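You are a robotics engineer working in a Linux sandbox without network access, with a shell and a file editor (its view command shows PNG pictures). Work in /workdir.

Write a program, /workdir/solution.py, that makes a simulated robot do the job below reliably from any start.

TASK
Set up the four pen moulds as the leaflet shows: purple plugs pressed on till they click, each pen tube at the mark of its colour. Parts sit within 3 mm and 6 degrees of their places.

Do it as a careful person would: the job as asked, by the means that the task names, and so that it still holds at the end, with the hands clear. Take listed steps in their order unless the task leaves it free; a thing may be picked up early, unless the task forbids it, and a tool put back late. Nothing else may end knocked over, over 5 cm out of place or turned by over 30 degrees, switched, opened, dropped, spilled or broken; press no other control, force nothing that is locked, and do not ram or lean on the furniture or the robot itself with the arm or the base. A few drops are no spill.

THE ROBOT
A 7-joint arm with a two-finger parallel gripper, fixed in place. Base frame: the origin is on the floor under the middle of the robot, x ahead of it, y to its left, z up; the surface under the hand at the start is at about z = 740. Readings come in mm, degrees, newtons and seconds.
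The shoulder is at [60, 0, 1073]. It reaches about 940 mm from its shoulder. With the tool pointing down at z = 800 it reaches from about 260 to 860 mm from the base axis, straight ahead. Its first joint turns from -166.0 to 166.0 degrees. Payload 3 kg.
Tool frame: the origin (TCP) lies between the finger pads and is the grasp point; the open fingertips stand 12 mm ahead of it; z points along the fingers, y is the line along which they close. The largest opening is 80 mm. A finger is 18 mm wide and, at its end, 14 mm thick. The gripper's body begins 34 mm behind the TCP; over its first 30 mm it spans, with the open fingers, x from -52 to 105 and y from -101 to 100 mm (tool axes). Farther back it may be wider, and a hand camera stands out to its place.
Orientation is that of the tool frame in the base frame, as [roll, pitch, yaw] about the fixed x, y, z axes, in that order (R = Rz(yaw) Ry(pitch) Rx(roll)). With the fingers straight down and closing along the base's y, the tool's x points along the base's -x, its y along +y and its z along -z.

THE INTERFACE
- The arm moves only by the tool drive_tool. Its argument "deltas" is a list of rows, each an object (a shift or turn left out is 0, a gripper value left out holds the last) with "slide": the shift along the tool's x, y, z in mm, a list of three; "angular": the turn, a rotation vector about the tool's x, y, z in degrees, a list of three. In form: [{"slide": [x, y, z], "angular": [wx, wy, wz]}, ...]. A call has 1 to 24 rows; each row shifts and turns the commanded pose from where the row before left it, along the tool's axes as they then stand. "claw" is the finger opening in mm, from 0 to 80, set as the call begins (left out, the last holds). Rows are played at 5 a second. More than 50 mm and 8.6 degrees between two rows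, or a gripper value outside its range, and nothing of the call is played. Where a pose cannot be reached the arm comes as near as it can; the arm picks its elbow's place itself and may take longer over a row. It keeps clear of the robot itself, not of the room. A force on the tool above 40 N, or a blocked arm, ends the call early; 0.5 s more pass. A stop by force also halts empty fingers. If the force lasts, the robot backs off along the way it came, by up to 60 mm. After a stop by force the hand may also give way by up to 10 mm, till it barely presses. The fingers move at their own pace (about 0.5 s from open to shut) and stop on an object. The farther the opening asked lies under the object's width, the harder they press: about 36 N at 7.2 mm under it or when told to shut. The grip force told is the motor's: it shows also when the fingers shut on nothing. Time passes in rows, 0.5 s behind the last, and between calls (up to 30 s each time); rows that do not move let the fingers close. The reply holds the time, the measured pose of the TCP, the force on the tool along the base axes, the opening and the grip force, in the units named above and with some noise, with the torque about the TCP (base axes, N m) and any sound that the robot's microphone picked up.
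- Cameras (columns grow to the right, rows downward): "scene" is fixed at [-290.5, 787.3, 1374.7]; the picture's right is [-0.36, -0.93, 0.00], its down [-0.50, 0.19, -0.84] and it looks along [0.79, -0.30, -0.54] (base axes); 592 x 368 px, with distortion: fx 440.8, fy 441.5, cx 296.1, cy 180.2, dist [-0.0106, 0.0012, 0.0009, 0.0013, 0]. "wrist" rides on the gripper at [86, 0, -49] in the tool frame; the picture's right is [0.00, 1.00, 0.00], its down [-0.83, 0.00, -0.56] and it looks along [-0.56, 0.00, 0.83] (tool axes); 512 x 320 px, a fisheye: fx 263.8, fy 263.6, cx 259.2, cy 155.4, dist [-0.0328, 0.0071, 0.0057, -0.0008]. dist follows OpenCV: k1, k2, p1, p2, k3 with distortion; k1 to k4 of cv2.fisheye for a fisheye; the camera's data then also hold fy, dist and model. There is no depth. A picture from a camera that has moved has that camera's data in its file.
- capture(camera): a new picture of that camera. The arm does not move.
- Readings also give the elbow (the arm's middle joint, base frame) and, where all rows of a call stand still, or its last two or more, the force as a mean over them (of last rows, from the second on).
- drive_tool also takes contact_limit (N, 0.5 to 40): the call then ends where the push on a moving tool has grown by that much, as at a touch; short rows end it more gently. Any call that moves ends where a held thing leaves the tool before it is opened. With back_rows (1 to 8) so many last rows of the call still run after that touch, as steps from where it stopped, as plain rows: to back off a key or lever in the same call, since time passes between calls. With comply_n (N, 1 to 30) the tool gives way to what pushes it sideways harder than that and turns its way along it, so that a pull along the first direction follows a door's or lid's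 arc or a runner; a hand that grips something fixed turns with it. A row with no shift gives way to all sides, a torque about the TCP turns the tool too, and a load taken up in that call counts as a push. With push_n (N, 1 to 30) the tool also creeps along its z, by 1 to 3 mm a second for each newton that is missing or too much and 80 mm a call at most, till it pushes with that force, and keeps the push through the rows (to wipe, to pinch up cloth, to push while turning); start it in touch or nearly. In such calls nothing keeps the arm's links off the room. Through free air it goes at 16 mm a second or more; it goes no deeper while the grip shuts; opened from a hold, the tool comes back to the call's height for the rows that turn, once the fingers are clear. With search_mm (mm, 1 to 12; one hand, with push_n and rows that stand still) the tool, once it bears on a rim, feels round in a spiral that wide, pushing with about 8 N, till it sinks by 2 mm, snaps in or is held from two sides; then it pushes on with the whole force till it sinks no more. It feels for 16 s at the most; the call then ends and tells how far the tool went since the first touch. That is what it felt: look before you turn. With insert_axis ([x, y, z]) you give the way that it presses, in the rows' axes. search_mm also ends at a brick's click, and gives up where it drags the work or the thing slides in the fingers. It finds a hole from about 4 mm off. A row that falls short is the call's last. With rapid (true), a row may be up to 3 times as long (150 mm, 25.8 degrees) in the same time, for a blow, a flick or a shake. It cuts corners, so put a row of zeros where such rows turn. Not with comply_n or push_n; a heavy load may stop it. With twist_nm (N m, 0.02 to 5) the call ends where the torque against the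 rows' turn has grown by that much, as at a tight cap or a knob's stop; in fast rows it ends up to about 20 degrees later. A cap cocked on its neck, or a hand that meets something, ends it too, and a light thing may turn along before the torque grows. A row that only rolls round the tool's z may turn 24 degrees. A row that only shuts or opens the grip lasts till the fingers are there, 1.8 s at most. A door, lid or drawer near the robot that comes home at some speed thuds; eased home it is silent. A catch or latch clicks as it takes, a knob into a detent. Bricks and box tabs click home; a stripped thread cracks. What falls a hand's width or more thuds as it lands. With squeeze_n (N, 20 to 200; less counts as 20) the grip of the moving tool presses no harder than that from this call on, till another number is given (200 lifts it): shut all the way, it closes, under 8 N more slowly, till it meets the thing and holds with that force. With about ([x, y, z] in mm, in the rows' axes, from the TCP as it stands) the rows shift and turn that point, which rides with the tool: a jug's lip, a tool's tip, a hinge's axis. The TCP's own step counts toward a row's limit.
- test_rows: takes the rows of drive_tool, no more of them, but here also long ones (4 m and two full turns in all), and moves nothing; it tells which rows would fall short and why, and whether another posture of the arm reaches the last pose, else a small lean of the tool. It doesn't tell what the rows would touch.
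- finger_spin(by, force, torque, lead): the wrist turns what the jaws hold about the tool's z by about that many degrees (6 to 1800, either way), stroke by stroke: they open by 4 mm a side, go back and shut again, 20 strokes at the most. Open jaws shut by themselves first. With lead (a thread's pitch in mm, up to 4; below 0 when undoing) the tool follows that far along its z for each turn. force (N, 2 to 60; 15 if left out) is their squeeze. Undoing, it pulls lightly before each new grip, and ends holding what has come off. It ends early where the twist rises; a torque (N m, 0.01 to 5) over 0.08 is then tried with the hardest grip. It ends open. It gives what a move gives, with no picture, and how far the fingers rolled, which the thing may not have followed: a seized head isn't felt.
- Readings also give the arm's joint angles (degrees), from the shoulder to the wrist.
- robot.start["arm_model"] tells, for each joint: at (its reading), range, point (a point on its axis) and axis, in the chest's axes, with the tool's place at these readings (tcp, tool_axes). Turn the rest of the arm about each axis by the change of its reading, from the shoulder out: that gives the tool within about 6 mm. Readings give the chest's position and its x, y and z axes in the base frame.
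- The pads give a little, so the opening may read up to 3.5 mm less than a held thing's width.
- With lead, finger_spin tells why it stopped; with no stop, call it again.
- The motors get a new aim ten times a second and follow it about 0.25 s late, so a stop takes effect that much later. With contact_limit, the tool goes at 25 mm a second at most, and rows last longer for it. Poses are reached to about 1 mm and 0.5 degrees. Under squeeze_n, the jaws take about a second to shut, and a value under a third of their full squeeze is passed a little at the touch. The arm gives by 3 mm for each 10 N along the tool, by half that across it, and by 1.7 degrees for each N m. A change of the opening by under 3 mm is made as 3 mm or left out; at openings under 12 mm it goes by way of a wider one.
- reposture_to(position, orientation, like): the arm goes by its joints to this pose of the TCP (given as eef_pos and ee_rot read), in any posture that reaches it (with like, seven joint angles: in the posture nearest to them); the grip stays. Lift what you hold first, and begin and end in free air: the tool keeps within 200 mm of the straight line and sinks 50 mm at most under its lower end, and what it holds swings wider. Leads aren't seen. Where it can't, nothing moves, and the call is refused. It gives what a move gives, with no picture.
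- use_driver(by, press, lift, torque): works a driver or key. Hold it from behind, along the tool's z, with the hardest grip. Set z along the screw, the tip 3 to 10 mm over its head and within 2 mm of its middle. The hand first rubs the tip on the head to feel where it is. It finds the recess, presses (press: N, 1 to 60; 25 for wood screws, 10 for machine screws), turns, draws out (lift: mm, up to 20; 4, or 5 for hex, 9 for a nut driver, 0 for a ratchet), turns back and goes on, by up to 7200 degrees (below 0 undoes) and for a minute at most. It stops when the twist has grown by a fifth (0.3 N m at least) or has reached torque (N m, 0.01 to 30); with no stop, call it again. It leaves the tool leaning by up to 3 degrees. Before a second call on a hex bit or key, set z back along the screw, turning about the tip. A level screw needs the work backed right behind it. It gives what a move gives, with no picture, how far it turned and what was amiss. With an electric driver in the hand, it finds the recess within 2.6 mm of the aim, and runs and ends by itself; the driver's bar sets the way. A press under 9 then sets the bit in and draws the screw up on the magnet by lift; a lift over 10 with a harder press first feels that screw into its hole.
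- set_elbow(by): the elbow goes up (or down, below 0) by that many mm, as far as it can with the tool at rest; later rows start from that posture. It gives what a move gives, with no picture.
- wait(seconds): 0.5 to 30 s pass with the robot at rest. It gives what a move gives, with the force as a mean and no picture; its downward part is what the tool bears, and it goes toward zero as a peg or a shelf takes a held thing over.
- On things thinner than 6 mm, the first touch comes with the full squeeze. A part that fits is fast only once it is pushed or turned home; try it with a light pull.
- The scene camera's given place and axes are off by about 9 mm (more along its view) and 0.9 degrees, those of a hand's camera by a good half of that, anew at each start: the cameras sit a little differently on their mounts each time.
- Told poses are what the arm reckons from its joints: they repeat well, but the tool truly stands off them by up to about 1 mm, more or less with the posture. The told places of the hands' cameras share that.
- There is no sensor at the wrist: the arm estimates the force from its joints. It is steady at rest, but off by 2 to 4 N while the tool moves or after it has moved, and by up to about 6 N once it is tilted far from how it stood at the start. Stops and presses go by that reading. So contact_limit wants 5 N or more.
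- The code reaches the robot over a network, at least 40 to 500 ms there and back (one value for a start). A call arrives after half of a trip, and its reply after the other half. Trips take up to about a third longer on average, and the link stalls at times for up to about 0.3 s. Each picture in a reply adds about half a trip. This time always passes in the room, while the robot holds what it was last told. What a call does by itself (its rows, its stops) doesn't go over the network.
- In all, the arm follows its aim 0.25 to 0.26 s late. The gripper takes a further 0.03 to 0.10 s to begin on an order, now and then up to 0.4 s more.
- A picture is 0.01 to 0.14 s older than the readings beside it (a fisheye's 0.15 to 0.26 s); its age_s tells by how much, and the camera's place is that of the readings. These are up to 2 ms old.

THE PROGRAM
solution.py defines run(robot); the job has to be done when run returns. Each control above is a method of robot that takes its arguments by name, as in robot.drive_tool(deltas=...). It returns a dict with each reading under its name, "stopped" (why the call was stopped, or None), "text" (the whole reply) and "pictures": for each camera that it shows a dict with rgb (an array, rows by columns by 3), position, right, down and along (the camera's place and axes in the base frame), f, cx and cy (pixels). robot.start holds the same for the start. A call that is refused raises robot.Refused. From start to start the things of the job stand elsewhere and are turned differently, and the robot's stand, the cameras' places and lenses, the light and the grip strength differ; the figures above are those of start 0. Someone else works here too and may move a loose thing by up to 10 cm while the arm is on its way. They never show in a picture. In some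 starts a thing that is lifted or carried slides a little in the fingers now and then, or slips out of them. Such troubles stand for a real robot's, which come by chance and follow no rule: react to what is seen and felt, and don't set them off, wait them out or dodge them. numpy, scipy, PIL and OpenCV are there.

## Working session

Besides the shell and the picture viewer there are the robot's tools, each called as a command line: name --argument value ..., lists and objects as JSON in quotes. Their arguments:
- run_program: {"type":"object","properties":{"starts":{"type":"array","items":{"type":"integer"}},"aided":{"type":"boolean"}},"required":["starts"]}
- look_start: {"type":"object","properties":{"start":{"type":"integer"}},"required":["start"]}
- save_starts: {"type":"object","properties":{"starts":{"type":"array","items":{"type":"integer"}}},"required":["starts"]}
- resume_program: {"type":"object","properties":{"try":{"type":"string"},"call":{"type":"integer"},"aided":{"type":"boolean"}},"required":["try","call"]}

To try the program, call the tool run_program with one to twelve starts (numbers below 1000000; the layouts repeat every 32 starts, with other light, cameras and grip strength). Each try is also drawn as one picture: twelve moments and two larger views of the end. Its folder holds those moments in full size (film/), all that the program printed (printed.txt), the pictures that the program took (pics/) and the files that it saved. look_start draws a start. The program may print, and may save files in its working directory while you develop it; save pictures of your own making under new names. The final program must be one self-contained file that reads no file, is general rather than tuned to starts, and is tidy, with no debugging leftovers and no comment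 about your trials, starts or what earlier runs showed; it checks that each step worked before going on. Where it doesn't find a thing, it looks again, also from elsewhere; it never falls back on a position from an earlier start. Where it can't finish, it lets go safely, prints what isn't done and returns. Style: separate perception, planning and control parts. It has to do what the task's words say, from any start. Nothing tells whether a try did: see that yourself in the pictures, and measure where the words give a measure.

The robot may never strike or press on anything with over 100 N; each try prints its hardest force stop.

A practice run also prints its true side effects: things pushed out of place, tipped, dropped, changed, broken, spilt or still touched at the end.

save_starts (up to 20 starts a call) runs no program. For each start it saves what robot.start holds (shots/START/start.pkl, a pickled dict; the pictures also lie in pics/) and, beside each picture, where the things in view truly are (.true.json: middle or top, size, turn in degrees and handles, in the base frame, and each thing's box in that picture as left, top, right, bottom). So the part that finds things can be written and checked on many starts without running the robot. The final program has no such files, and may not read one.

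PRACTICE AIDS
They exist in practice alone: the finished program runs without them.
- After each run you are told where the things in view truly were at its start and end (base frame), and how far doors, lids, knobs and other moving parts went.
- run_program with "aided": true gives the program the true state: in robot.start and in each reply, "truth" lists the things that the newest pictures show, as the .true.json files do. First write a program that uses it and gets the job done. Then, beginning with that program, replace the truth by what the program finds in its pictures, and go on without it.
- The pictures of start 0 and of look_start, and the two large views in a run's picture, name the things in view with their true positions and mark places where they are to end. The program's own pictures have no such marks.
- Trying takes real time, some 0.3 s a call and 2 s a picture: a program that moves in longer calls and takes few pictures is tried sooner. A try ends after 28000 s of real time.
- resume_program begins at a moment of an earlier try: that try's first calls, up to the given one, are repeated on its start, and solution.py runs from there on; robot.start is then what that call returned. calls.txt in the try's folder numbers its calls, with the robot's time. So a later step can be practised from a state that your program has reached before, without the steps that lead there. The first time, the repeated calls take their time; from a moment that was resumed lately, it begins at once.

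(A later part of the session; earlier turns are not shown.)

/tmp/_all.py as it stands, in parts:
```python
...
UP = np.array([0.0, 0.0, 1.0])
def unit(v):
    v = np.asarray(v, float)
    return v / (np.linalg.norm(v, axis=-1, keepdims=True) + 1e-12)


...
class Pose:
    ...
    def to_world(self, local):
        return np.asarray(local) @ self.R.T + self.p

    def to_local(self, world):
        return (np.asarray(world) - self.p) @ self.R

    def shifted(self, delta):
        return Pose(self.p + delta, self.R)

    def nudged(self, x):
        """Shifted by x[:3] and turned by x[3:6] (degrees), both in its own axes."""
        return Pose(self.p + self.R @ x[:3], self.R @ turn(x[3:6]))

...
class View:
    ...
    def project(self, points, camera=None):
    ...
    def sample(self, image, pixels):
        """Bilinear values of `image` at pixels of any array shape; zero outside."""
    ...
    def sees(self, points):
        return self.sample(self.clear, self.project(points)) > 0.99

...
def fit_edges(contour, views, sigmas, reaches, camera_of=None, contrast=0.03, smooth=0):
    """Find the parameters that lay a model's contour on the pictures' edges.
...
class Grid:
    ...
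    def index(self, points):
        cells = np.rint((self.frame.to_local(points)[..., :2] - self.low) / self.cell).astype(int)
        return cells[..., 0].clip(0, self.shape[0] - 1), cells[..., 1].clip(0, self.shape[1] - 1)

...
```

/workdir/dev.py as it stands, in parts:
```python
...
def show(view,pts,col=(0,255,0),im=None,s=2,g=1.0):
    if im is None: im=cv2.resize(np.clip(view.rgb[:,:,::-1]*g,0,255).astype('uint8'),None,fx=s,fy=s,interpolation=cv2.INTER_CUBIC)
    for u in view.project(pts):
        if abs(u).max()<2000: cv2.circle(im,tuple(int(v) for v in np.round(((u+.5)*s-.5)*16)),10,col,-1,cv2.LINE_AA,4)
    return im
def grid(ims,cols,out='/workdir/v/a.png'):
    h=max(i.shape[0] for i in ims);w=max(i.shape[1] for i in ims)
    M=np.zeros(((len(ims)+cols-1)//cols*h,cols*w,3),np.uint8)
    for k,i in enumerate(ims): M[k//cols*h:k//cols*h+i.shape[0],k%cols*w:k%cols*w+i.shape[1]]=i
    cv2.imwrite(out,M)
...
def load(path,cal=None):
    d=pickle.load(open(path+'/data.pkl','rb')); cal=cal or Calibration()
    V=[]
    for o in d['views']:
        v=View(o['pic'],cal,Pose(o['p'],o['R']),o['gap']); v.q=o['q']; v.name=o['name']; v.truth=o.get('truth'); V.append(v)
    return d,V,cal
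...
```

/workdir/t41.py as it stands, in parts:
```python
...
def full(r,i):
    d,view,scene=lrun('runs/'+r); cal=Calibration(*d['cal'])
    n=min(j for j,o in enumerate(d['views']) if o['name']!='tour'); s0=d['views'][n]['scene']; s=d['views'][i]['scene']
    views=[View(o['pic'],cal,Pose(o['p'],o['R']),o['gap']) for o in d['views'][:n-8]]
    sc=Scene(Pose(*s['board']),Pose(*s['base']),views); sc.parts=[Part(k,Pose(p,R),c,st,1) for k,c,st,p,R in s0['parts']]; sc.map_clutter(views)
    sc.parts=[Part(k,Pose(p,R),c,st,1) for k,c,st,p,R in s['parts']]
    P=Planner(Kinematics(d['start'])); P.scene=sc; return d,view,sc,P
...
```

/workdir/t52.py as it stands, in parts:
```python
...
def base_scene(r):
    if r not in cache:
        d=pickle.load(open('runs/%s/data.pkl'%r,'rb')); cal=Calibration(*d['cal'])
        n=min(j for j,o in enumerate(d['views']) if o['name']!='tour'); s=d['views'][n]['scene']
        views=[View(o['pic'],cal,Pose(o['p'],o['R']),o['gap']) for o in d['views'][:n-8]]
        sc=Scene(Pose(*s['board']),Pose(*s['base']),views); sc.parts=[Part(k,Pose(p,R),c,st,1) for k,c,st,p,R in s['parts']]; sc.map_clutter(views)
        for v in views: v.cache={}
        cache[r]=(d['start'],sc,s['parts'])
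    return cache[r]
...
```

View /workdir/v/a.png

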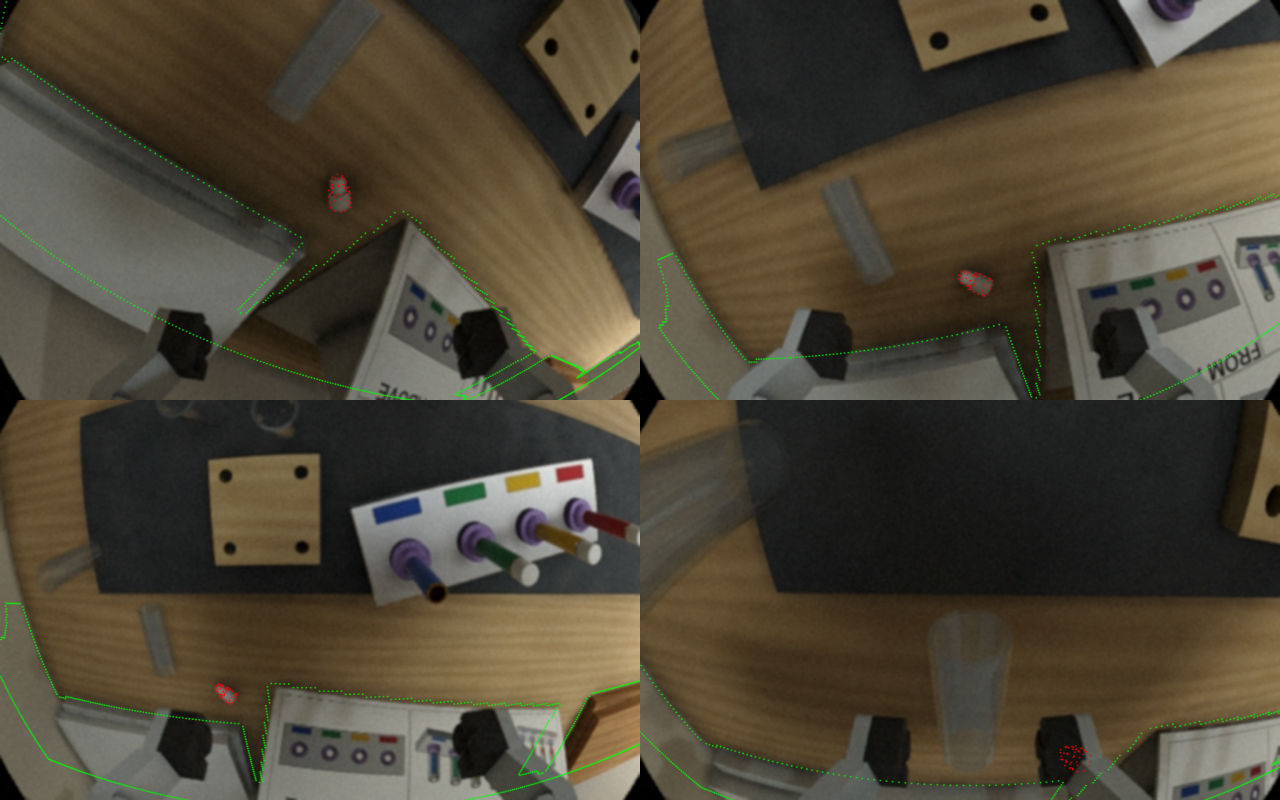

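```bash
cd /workdir; cat > t75.py <<'E'
# measure pile heights: photo-consistency of the front top edge, and leaflet slope
from t41 import *
def one(r):
    d=pickle.load(open('runs/%s/data.pkl'%r,'rb')); n=min(j for j,o in enumerate(d['views']) if o['name']!='tour')
    d,view,sc,P=full(r,n); V=[view(i) for i in range(n)]
    out=[]
    for y0 in (-400,400):
        col=sc.clutter[:,sc.room.index(sc.board.to_world([0,y0,0]))[1]]; xs=sc.room.xy[:,0,0]; x0=xs[(col>0)&(xs>110)].min()
        col2=[xs[(sc.clutter[:,sc.room.index(sc.board.to_world([0,y,0]))[1]]>0)&(xs>110)].min() for y in (y0-50,y0+50)]
        ys=np.linspace(-45,45,30); sl=(col2[1]-col2[0])/100
        S=np.zeros((30,30))
        for a,dx in enumerate(np.arange(-5,25)):
            for b,z in enumerate(np.arange(0,60,2.)):
                pts=sc.board.to_world(np.c_[x0+dx+sl*ys,y0+ys,0*ys+z-12]); vals=[]
                for v in V:
                    if v.sees(pts).mean()<.8 or np.linalg.norm(pts[15]-v.camera.p)>560: continue
                    u=v.project(pts); t=unit(u[-1]-u[0]); nn=t[::-1]*(1,-1)
                    g=np.log(v.sample(v.rgb,u+nn*.8)+4)-np.log(v.sample(v.rgb,u-nn*.8)+4)
                    vals.append(np.linalg.norm(g.mean(0))**.5)
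                S[a,b]=np.mean(vals) if vals else 0
        out.append(cv2.resize((np.clip((S-S.min())/np.ptp(S),0,1)*255).astype('uint8').T[::-1],None,fx=5,fy=5,interpolation=cv2.INTER_NEAREST))
        print(r,y0,'x0',x0,'best z per',[int(2*i) for i in np.argsort(-S.max(0))[:6]])
    return [np.dstack([o]*3) for o in out]
ims=[]
for r in sys.argv[1:]: ims+=one(r)
grid(ims,8)
E
python3 t75.py 028_start69 028_start77 026_start54 026_start55 026_start56 026_start57 026_start62 026_start64
```

```text
028_start69 -400 x0 285.0 best z per [2, 4, 0, 46, 40, 36]
028_start69 400 x0 280.0 best z per [0, 2, 4, 6, 8, 36]
028_start77 -400 x0 285.0 best z per [28, 34, 26, 30, 36, 42]
028_start77 400 x0 280.0 best z per [0, 2, 4, 6, 8, 44]
026_start54 -400 x0 275.0 best z per [38, 36, 40, 34, 0, 2]
026_start54 400 x0 270.0 best z per [0, 2, 42, 38, 4, 40]
026_start55 -400 x0 285.0 best z per [2, 0, 4, 28, 32, 6]
026_start55 400 x0 280.0 best z per [0, 2, 6, 4, 8, 40]
026_start56 -400 x0 285.0 best z per [38, 36, 40, 34, 42, 32]
026_start56 400 x0 280.0 best z per [2, 0, 4, 6, 8, 42]
026_start57 -400 x0 270.0 best z per [4, 2, 0, 6, 38, 36]
026_start57 400 x0 295.0 best z per [4, 2, 0, 6, 8, 44]
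026_start62 -400 x0 285.0 best z per [36, 38, 42, 40, 32, 34]
026_start62 400 x0 280.0 best z per [0, 2, 4, 6, 8, 44]
026_start64 -400 x0 285.0 best z per [40, 36, 44, 32, 38, 34]
026_start64 400 x0 270.0 best z per [0, 2, 4, 6, 8, 10]
```

View /workdir/v/a.png

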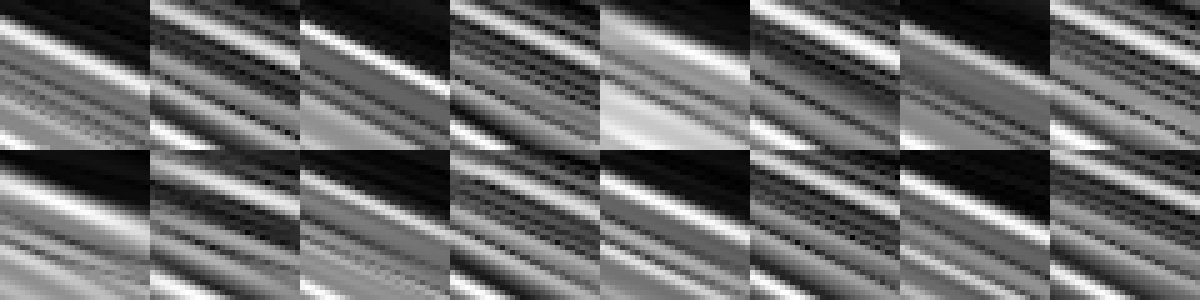

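```bash
cd /workdir; cat > t76.py <<'E'
from t41 import *
import dev
_fl=find_leaflet; G={}
def spy(g,f): G['r']=_fl(g,f); return G['r']
dev.find_leaflet=spy
ims=[]
for r in sys.argv[1:]:
    d=pickle.load(open('runs/%s/data.pkl'%r,'rb')); n=min(j for j,o in enumerate(d['views']) if o['name']!='tour')
    d,view,sc,P=full(r,n); V=[view(i) for i in range(n-8)]; foot,m=G['r']; foot=foot.shifted(-12*UP)
    def model(x):
        ys=np.linspace(-200,200,50); s=np.linspace(8,140,16); up=np.array([np.sin(np.radians(26.6+x[6])),0,np.cos(np.radians(26.6+x[6]))]); h=210+x[7]
        pts=np.vstack([np.c_[0*ys,ys,0*ys]]+[np.outer(s,up)+(0,k*h,0) for k in (-1,1)]); tan=np.vstack([np.tile([0,1.,0],(50,1)),np.tile(up,(32,1))])
        F=foot.nudged(x[:6]); return F.to_world(pts),tan@F.R.T
    def contour(x,v,full):
        p,t=model(x); return p,t,np.linalg.norm(p-v.camera.p,axis=1)<480
    fit=fit_edges(contour,V,(4,4,2,0,0,1,4,3),(7,5,3,2,2),contrast=0.1)
    print(r,'match %.2f'%m,sc.board.to_local(foot.p).round(),fit.x,'%.2f'%fit.support,fit.count)
    for i in (8,): ims.append(cv2.resize(show(V[i],model(fit.x)[0],s=2),(640,400),interpolation=cv2.INTER_AREA))
grid(ims[:4],2)
E
python3 t76.py 028_start69 028_start77 026_start54 026_start55 026_start56 026_start57 026_start58 026_start59 026_start60 026_start61 026_start62 026_start63 026_start64 026_start65
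```

```text
028_start69 match 0.93 [255. -15. -12.] [ 0.17  2.98  2.81  0.    0.   -0.61  1.29  0.32] 0.85 184
028_start77 match 0.94 [195. -10. -12.] [-1.08  4.2   2.61  0.    0.    0.18  1.77  0.24] 0.89 229
026_start54 match 0.94 [270.  15. -12.] [ 1.79  2.64  1.44  0.    0.   -0.14  0.1   0.5 ] 0.86 120
026_start55 match 0.94 [190. -25. -12.] [-1.44  0.98  2.56  0.    0.   -0.21  2.4   0.42] 0.90 222
026_start56 match 0.94 [250.  20. -12.] [-4.74  3.32  4.93  0.    0.   -0.15  3.19  0.57] 0.87 340
026_start57 match 0.92 [190.  -5. -12.] [ 0.83  1.27  2.77  0.    0.   -0.75  2.15  0.37] 0.88 227
026_start58 match 0.94 [225.  20. -12.] [-0.75 -0.31  2.17  0.    0.    0.36  0.44  0.43] 0.86 179
026_start59 match 0.94 [240.  20. -12.] [-0.52 -1.09  1.76  0.    0.    0.46  0.16  0.12] 0.90 157
026_start60 match 0.93 [265.  10. -12.] [-2.22  1.66  1.71  0.    0.    0.08  1.91  0.48] 0.92 137
026_start61 match 0.93 [290.  15. -12.] [-1.43 -3.66  3.12  0.    0.   -0.07 -0.96  0.47] 0.81 156
026_start62 match 0.92 [200.  40. -12.] [-2.83 -2.35  2.03  0.    0.   -0.25  1.59  0.35] 0.91 193
026_start63 match 0.92 [205.  -0. -12.] [ 0.92 -1.12  2.91  0.    0.    0.45  0.36  0.17] 0.85 213
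026_start64 match 0.93 [300.  15. -12.] [ 1.01 -0.39  0.87  0.    0.    0.36  0.68  0.82] 0.89 105
026_start65 match 0.93 [245.  30. -12.] [ 0.85 -1.32  2.59  0.    0.   -0.34  1.71  0.37] 0.91 131
```

View /workdir/v/a.png

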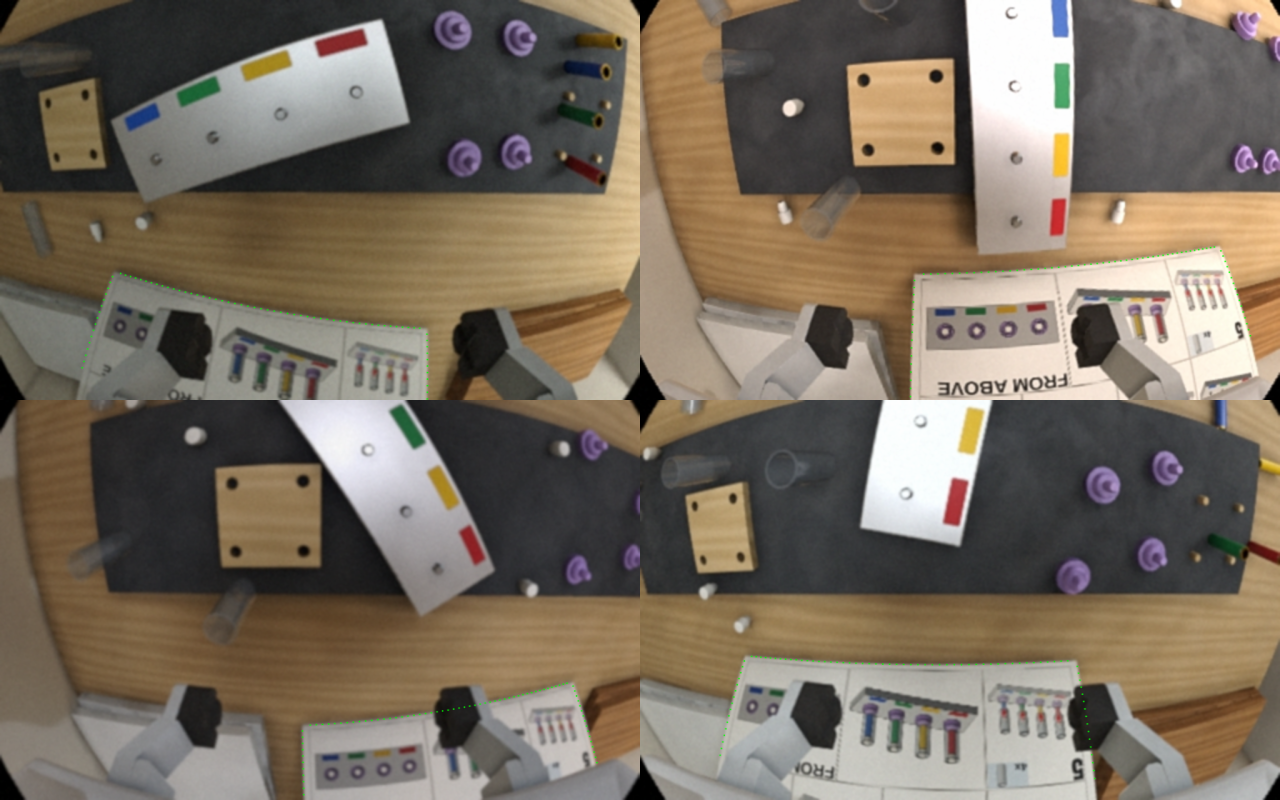

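```bash
cd /workdir && cp final_v1.py solution.py && diff -rq src bak/src_v1; wc -l src/*.py; ls; ls runs 2>/dev/null | tail -5
```

```text
Files src/d3_parts.py and bak/src_v1/d3_parts.py differ
   102 src/a_geometry.py
   188 src/b_view.py
   118 src/c_shapes.py
    80 src/d1_fit.py
   161 src/d2_ground.py
   411 src/d3_parts.py
    56 src/d4_seat.py
    76 src/e_kin.py
    93 src/f_room.py
   462 src/g_plan.py
   167 src/h_arm.py
   131 src/i_look.py
   204 src/j_hand.py
   119 src/k_job.py
  2368 total
bak
base_lib.py
build.py
cal.pkl
d_collect.py
dbg.py
dev.py
ed.py
final_v1.py
fromp.py
geo.py
lg.sh
matf.py
mats.pkl
mont.py
p1.py
p10.py
p11.py
p12.py
p13.py
p14.py
p15.py
p16.py
p17.py
p2.py
p3.py
p4.py
p5.py
p6.py
p7.py
p8.py
p9.py
pics
resume.py
runs
shots
solution.py
src
start0
t1.py
t10.py
t11.py
t12.py
t13.py
t14.py
t15.py
t16.py
t17.py
t18.py
t19.py
t2.py
t20.py
t21.py
t22.py
t23.py
t24.py
t25.py
t26.py
t27.py
t28.py
t29.py
t3.py
t30.py
t31.py
t32.py
t33.py
t34.py
t35.py
t36.py
t37.py
t38.py
t39.py
t4.py
t40.py
t41.py
t42.py
t43.py
t44.py
t45.py
t46.py
t47.py
t48.py
t49.py
t5.py
t50.py
t51.py
t52.py
t53.py
t54.py
t55.py
t56.py
t57.py
t58.py
t59.py
t6.py
t60.py
t61.py
t62.py
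t7.py
t70.py
t71.py
t72.py
t73.py
t74.py
t75.py
t76.py
t8.py
t9.py
tab.py
unused.py
v
x1.py
x2.py
x3.py
x5.py
027_start75
027_start76
027_start77
028_start69
028_start77
```

```bash
cd /workdir && cat bak/src_v1/a_geometry.py bak/src_v1/b_view.py bak/src_v1/c_shapes.py
```

```text
"""Assemble four pen moulds: plugs, tubes, stoppers and sleeves, in the leaflet's order.

Lengths are in mm, in the robot's base frame. The file has five parts: geometry, perception, planning,
control and the job itself.
"""
import contextlib
import functools
import itertools
from dataclasses import dataclass, field

import cv2
import numpy as np
from scipy import ndimage, optimize, spatial
from scipy.spatial.transform import Rotation

# ======================================================================================================
# Geometry
# ======================================================================================================

UP = np.array([0.0, 0.0, 1.0])


def unit(v):
    v = np.asarray(v, float)
    return v / (np.linalg.norm(v, axis=-1, keepdims=True) + 1e-12)


def turn(rotvec_deg):
    return Rotation.from_rotvec(np.radians(rotvec_deg)).as_matrix()


def rotvec_of(matrix):
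    return np.degrees(Rotation.from_matrix(matrix).as_rotvec())


def angle_between(a, b):
    return float(np.degrees(np.arccos(np.clip(unit(a) @ unit(b), -1, 1))))


def frame_along(axis):
    """A rotation whose z is `axis`: the shortest turn from upright."""
    x, y, z = unit(axis)
    if z < -0.9999:
        return np.diag([1.0, -1.0, -1.0])
    k = 1 / (1 + z)
    return np.array([[1 - k * x * x, -k * x * y, x], [-k * x * y, 1 - k * y * y, y], [-x, -y, z]])


def hand_axes(heading, lean=0.0):
    """Tool axes with the fingers down, the camera looking toward `heading`, the fingers leaning that way."""
    return turn([0, 0, heading]) @ turn([0, -lean, 0]) @ np.diag([-1.0, 1.0, -1.0])


@dataclass
class Pose:
    p: np.ndarray
    R: np.ndarray

    def to_world(self, local):
        return np.asarray(local) @ self.R.T + self.p

    def to_local(self, world):
        return (np.asarray(world) - self.p) @ self.R

    def shifted(self, delta):
        return Pose(self.p + delta, self.R)

    def nudged(self, x):
        """Shifted by x[:3] and turned by x[3:6] (degrees), both in its own axes."""
        return Pose(self.p + self.R @ x[:3], self.R @ turn(x[3:6]))

    def toward(self, other, share):
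        return Pose(self.p + share * (other.p - self.p), self.R @ turn(share * rotvec_of(self.R.T @ other.R)))

    def laid_on(self, other):
        """Moved to the other's place, and turned the shortest way till its z lies along the other's."""
        return Pose(other.p, self.R @ frame_along(other.axis @ self.R))

    def apart(self, other):
        """The distance and the angle to another pose."""
        return np.linalg.norm(other.p - self.p), np.linalg.norm(rotvec_of(self.R.T @ other.R))

    def near(self, other, distance, angle):
        return bool((np.array(self.apart(other)) < (distance, angle)).all())

    def inverse(self):
        return Pose(-self.p @ self.R, self.R.T)

    def __matmul__(self, other):
        return Pose(self.to_world(other.p), self.R @ other.R)

    @property
    def axis(self):
        return self.R[:, 2]

    @property
    def heading(self):
        return float(np.degrees(np.arctan2(self.R[1, 0], self.R[0, 0])))


def box_corners(low, high):
    return np.array(list(itertools.product(*zip(low, high))), float)


# ======================================================================================================
# Perception: cameras and edge fitting
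# ======================================================================================================

@dataclass
class Calibration:
    """What all pictures of one camera share: the correction of its told place, and its colour cast."""
    mount: np.ndarray = field(default_factory=lambda: np.zeros(6))
    white: np.ndarray = field(default_factory=lambda: np.ones(3))


class View:
    """One picture with its camera."""

    def __init__(self, picture, calibration, tool=None, gap=None):
        axes = np.array([picture["right"], picture["down"], picture["along"]], float).T
        self.told = Pose(np.array(picture["position"], float), Rotation.from_matrix(axes).as_matrix())
        self.calibration, self.tool, self.gap = calibration, tool, gap
        self.focal = np.array([picture["f"], picture.get("fy", picture["f"])], float)
        self.middle = np.array([picture["cx"], picture["cy"]], float)
        self.dist = list(picture.get("dist", [])) + [0.0] * 5
        self.fisheye = picture.get("model") == "fisheye"
        self.rgb = cv2.GaussianBlur(np.asarray(picture["rgb"], np.float32), (0, 0), 0.6)
        self.recalibrate()

    def recalibrate(self):
        self.camera = self.told.nudged(self.calibration.mount)
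        self.clear = self._clear_pixels(self.gap)
        self.cache = {}

    def chroma(self):
        """The logarithms of red over green and of blue over green."""
        logs = np.log(self.rgb / self.calibration.white + 4).astype(np.float32)
        return logs[..., 0] - logs[..., 1], logs[..., 2] - logs[..., 1]

    def trust(self, points):
        """The weight of this picture's evidence about points: full from near by, fading with distance."""
        if not self.fisheye:
            return np.ones(np.shape(points)[:-1])
        return 1 / (1 + (((points - self.camera.p) ** 2).sum(-1) / 340 ** 2) ** 3)

    def project(self, points, camera=None):
        q = (camera or self.camera).to_local(points)
        d = self.dist
        if self.fisheye:
            r = np.hypot(q[..., 0], q[..., 1]) + 1e-9
            t = np.minimum(np.arctan2(r, q[..., 2]), 1.5)
            t2 = t * t
            xy = q[..., :2] * (t * (1 + t2 * (d[0] + t2 * (d[1] + t2 * (d[2] + t2 * d[3])))) / r)[..., None]
        else:
            a, b = (np.clip(q[..., i] / np.maximum(q[..., 2], 1e-3), -1.5, 1.5) for i in (0, 1))
            r2 = a * a + b * b
            k = 1 + r2 * (d[0] + r2 * (d[1] + r2 * d[4]))
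            xy = np.stack([a * k + 2 * d[2] * a * b + d[3] * (r2 + 2 * a * a),
                           b * k + 2 * d[3] * a * b + d[2] * (r2 + 2 * b * b)], -1)
        return xy * self.focal + self.middle

    def sample(self, image, pixels):
        """Bilinear values of `image` at pixels of any array shape; zero outside."""
        flat = np.asarray(pixels, np.float32).reshape(-1, 2)
        count = len(flat)
        width = 1024 if count > 1024 else max(count, 1)
        padded = np.zeros((max(-(-count // width), 1) * width, 2), np.float32)
        padded[:count] = flat
        values = cv2.remap(image, padded.reshape(-1, width, 2), None, cv2.INTER_LINEAR)
        return values.reshape((-1,) + image.shape[2:])[:count].reshape(pixels.shape[:-1] + image.shape[2:])

    def sees(self, points):
        return self.sample(self.clear, self.project(points)) > 0.99

    def rays(self):
        """The direction, in the base frame, in which each pixel of the hand's camera looks."""
        rows, cols = np.mgrid[:self.clear.shape[0], :self.clear.shape[1]]
        xy = (np.dstack([cols, rows]) - self.middle) / self.focal
        angles = np.linspace(0, 1.45, 200)
        radii = self.project(np.c_[np.sin(angles), 0 * angles, np.cos(angles)], Pose(np.zeros(3), np.eye(3)))
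        t = np.interp(np.linalg.norm(xy, axis=2), (radii[:, 0] - self.middle[0]) / self.focal[0], angles)
        return np.dstack([unit(xy) * np.sin(t)[..., None], np.cos(t)]) @ self.camera.R.T

    def hits(self, rays, z):
        """Where each pixel's ray comes down to a height."""
        return self.camera.p + rays * ((z - self.camera.p[2]) / np.minimum(rays[..., 2], -0.05))[..., None]

    def hide(self, mask):
        """Leave pixels out of all that follows."""
        self.clear = self.clear * ~mask
        self.cache = {}

    def covered_by(self, rays, pose, low, high):
        """The pixels that show a box."""
        eye, local = pose.to_local(self.camera.p), rays @ pose.R + 1e-9
        ends = (np.array(low) - eye) / local, (np.array(high) - eye) / local
        return np.maximum(np.minimum(*ends).max(2), 0) < np.maximum(*ends).min(2)

    def scale_at(self, point):
        """Pixels per mm at a point."""
        return self.focal[0] / np.linalg.norm(point - self.camera.p)

    def _clear_pixels(self, gap):
        """1 where the picture shows the room: not its rim, not the fingers."""
        height, width = self.rgb.shape[:2]
        clear = np.zeros((height, width), np.float32)
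        clear[3:-3, 3:-3] = 1
        if self.fisheye:
            rows, cols = np.mgrid[:height, :width]
            clear[np.hypot(cols - self.middle[0], rows - self.middle[1]) > 1.03 * self.focal[0]] = 0
        if gap is not None:
            spare = 1.5 if self.calibration.mount.any() else 6.0
            for side, (inner, outer, back, front) in itertools.product((-1, 1), ((0, 14, -12, 12), (5, 27, -40, -8))):
                corners = box_corners((-10 - spare, gap / 2 + inner - spare, back),
                                      (10 + spare, gap / 2 + outer + spare, front + spare)) * (1, side, 1)
                hull = cv2.convexHull(self.project(self.tool.to_world(corners)).astype(np.int32))
                cv2.fillConvexPoly(clear, hull, 0)
        return clear


OPPONENT = np.array([[0.58, 0.58, 0.58], [1.0, -1.0, 0.0], [0.58, 0.58, -1.16]], np.float32).T


def find_edges(view, pixels, normals, reach, smooth=0):
    """The offset along each normal to the strongest colour step nearby, and that step's contrast."""
    steps = np.arange(-reach - 2, reach + 2.01, 0.5)
    strips = view.sample(view.rgb, pixels[:, None] + steps[:, None] * normals[:, None])
    if smooth:
        strips = ndimage.uniform_filter1d(strips, smooth, axis=0, mode="nearest")
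    slope = np.linalg.norm(ndimage.gaussian_filter1d(strips @ OPPONENT, 1.2, axis=1, order=1), axis=2) * 2
    peak = np.zeros_like(slope)
    crest = (slope[:, 4:-4] >= slope[:, 3:-5]) & (slope[:, 4:-4] > slope[:, 5:-3])
    peak[:, 4:-4] = slope[:, 4:-4] * crest
    best = (np.sqrt(peak) * np.exp(-0.5 * (steps / (0.8 * reach)) ** 2)).argmax(1).clip(1, len(steps) - 2)
    rows = np.arange(len(pixels))
    a, b, c = slope[rows, best - 1], slope[rows, best], slope[rows, best + 1]
    offset = steps[best] + 0.25 * np.clip((a - c) / (a - 2 * b + c - 1e-6), -2, 2)
    return offset, peak[rows, best] / (strips.mean((1, 2)) + 25)


@dataclass
class Fit:
    x: np.ndarray
    support: float
    count: int
    spread: np.ndarray


def fit_edges(contour, views, sigmas, reaches, camera_of=None, contrast=0.03, smooth=0):
    """Find the parameters that lay a model's contour on the pictures' edges.

    contour(x, view, full) gives points, tangents and, if `full`, which of them can be seen. `sigmas` is
    the prior on x around zero, `reaches` the search distances in pixels, coarse to fine.
    """
    sigmas = np.asarray(sigmas, float)
    x, free = np.zeros(len(sigmas)), np.flatnonzero(sigmas > 0)
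    camera_of = camera_of or (lambda x, view: view.camera)
    fit = Fit(x, 0.0, 0, sigmas)
    for reach in reaches:
        slopes, offsets, weights = [], [], []
        for view in views:
            points, tangents, seen = contour(x, view, True)
            camera = camera_of(x, view)
            pixels = view.project(points, camera)
            seen = seen & (view.sample(view.clear, pixels) > 0.99)
            if seen.sum() < 5:
                continue
            pixels = pixels[seen]
            along = unit(view.project(points[seen] + 0.2 * tangents[seen], camera) - pixels)
            normals = along[:, ::-1] * (1, -1)
            offset, strength = find_edges(view, pixels, normals, reach, smooth)
            moved = [x + 0.02 * np.eye(len(x))[i] for i in free]
            slopes.append(np.stack([((view.project(contour(y, view, False)[0][seen], camera_of(y, view)) - pixels)
                                     * normals).sum(1) / 0.02 for y in moved], 1))
            offsets.append(offset)
            weights.append(strength ** 2 / (strength ** 2 + contrast ** 2))
        if not slopes:
            return fit
        slopes, offsets, weights = np.vstack(slopes), np.concatenate(offsets), np.concatenate(weights)
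        step, scale = np.zeros(len(free)), max(0.35 * reach, 0.5)
        for _ in range(8):
            robust = weights / (1 + ((offsets - slopes @ step) / scale) ** 2) ** 2
            normal = slopes.T @ (slopes * robust[:, None]) + np.diag(sigmas[free] ** -2)
            step = np.linalg.solve(normal, slopes.T @ (robust * offsets) - x[free] / sigmas[free] ** 2)
        x, spread = x.copy(), np.zeros(len(x))
        x[free] += step
        spread[free] = np.sqrt(np.diag(np.linalg.inv(normal)))
        close = np.abs(offsets - slopes @ step) < 0.9
        fit = Fit(x, float((weights * close).mean()), len(offsets), spread)
    return fit


# ======================================================================================================
# Perception: what the things look like
# ======================================================================================================

class Shape:
    """A turned part. `profile` lists (radius, height) from the foot up; the origin is at half height."""

    def __init__(self, profile, bore=0.0, clear=False):
        self.radii, heights = np.array(profile, float).T
        self.length = heights[-1]
        self.heights = heights - self.length / 2
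        self.half = self.length / 2
        self.radius = self.radii.max()
        self.bore, self.clear = bore, clear
        around = np.radians(np.arange(0, 360, 45) + 22.5)
        rims = list(zip(self.radii, self.heights))
        rims += [(self.radius_at(z), z) for z in np.arange(8 - self.half, self.half, 8)]
        self.feelers = np.array([(r * np.cos(a), r * np.sin(a), z) for r, z in rims for a in around - around[0]])
        self.probes = np.array([((self.radius_at(z) - 1.5) * np.cos(a), (self.radius_at(z) - 1.5) * np.sin(a), z)
                                for z in np.linspace(-0.9, 0.9, 4) * self.half for a in around])
        self.skin = self.surface(8.0)

    def radius_at(self, z):
        return np.interp(z, self.heights + np.arange(len(self.heights)) * 1e-6, self.radii, left=-1, right=-1)

    def contour(self, pose, eye, full=True, spacing=1.6):
        """Points and tangents of the edges seen from `eye`; with `full`, also which of them show."""
        cx, cy, cz = pose.to_local(eye)
        bearing, away = np.arctan2(cy, cx), np.hypot(cx, cy) + 1e-6
        points, tangents, always = [], [], []
        rims = [(r, z, self.clear) for r, z in zip(self.radii, self.heights)]
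        rims += [(self.bore, z, self.clear or z * cz > 0) for z in (-self.half, self.half) if self.bore]
        for r, z, shown in rims:
            a = bearing + np.linspace(0, 2 * np.pi, int(2 * np.pi * r / spacing), endpoint=False)
            points.append(np.stack([r * np.cos(a), r * np.sin(a), np.full_like(a, z)], 1))
            tangents.append(np.stack([-np.sin(a), np.cos(a), 0 * a], 1))
            always.append(np.full(len(a), shown))
        for i, side in itertools.product(np.flatnonzero(np.diff(self.heights) > 1), (-1, 1)):
            rise = self.heights[i + 1] - self.heights[i]
            slope = (self.radii[i + 1] - self.radii[i]) / rise
            up = np.linspace(0, rise, int(rise / spacing) + 2)[1:-1]
            a = bearing + side * np.arccos(np.clip((self.radii[i] + slope * (cz - self.heights[i])) / away, -1, 1))
            r = self.radii[i] + slope * up
            points.append(np.stack([r * np.cos(a), r * np.sin(a), self.heights[i] + up], 1))
            tangents.append(np.tile([slope * np.cos(a), slope * np.sin(a), 1], (len(up), 1)))
            always.append(np.full(len(up), self.clear))
        points, seen = np.vstack(points), np.concatenate(always)
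        if full and not self.clear:
            reach = np.geomspace(0.7, max(self.length, 2 * self.radius), 16)
            rays = points[:, None] + np.r_[-reach, reach][:, None] * unit(points - (cx, cy, cz))[:, None]
            seen |= ~self.holds(rays, -0.08).any(1)
        return pose.to_world(points), np.vstack(tangents) @ pose.R.T, seen

    def holds(self, local, margin=0.0):
        z = local[..., 2]
        radius = self.radius_at(np.clip(z, -self.half + 1e-3, self.half - 1e-3))
        return (np.abs(z) < self.half + margin) & (np.hypot(local[..., 0], local[..., 1]) < radius + margin)

    def surface(self, spacing=3.0):
        """Points all over the outside."""
        rings = [(self.radius_at(z), z) for z in np.arange(-self.half + 0.01, self.half, spacing)]
        rings += list(zip(self.radii, self.heights))
        rings += [(r, self.heights[end]) for end in (0, -1) for r in np.arange(0.1, self.radii[end], spacing)]
        return np.array([(r * np.cos(a), r * np.sin(a), z) for r, z in rings
                         for a in np.linspace(0, 2 * np.pi, int(2 * np.pi * r / spacing) + 1, endpoint=False)])


SHAPES = {
    "plug": Shape([(17, 0), (17, 11.5), (12, 11.5), (12, 18), (10.5, 20), (5.2, 20), (5.2, 30.5), (3.6, 34)]),
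    "tube": Shape([(7.5, 0), (7.5, 60)], bore=5.5),
    "stopper": Shape([(3.2, 0), (5.2, 4.3), (5.2, 11.8), (7.5, 11.8), (7.5, 25)]),
    "sleeve": Shape([(14.8, 0), (14.8, 80)], bore=12.4, clear=True),
}
PIN = Shape([(4.5, 0), (4.5, 6.5), (3.3, 8)])
STOPPER_HEAD = Shape([(7.5, 0), (7.5, 13.2)])
ORDER = ("plug", "tube", "stopper", "sleeve")
SEAT = {"plug": 0.0, "tube": 20.0, "stopper": 68.5, "sleeve": 11.4}     # of the foot, above the base's top
ENTRY = {"plug": 8.0, "tube": 14.0, "stopper": 11.8, "sleeve": 82.5}    # how far it slides down to that seat
COLOURS = ("red", "yellow", "green", "blue")

# The base, about the middle of its top face, with the red mark toward -x.
BASE_HALF = np.array([130.0, 45.0])
BASE_HEIGHT = 22.0
STATION_X = np.array([-93.0, -31.0, 31.0, 93.0])
MARK_Y, MARK_HALF, PIN_Y = -33.4, np.array([19.8, 7.0]), 8.0

TABLE_HEIGHT = 740.0

# The fingers, in the tool's frame.
FINGERTIP, PAD_BACK, FINGER_HALF = 12.0, -5.0, 9.0

# The work board, about the middle of its top face, with x across it and away from the robot.
BOARD_HALF = np.array([100.0, 420.0])
BOARD_HEIGHT = FIXTURE_HEIGHT = 12.0
ELBOW_ROOM = 165.0      # how far past the board's ends the arm may go
WORK_AREA = ((-320, -580), (300, 620))

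# Behind the board the leaflet stands, leaning back, between flat piles of stock.
LEAFLET_HALF, LEAFLET_HEIGHT, LEAFLET_SLOPE, PILE_HEIGHT = 210.0, 265.0, 2.0, 45.0


def rectangle_edges(middle, half, counts, sunk):
    """Points and tangents round a level rectangle, whose softened edges show a little below its face."""
    points, tangents = [], []
    for axis, side in itertools.product((0, 1), (-1, 1)):
        edge = np.full((counts[axis], 3), -sunk)
        edge[:, axis] = middle[axis] + np.linspace(-1, 1, counts[axis]) * (half[axis] - 3)
        edge[:, 1 - axis] = middle[1 - axis] + side * half[1 - axis]
        points.append(edge)
        tangents.append(np.tile(np.eye(3)[axis], (len(edge), 1)))
    return np.vstack(points), np.vstack(tangents)


BASE_EDGES = [np.vstack(lines) for lines in zip(
    rectangle_edges((0, 0), BASE_HALF - 0.45, (20, 8), 1.2),
    *(rectangle_edges((x, MARK_Y), MARK_HALF, (8, 4), 0.4) for x in STATION_X))]
```

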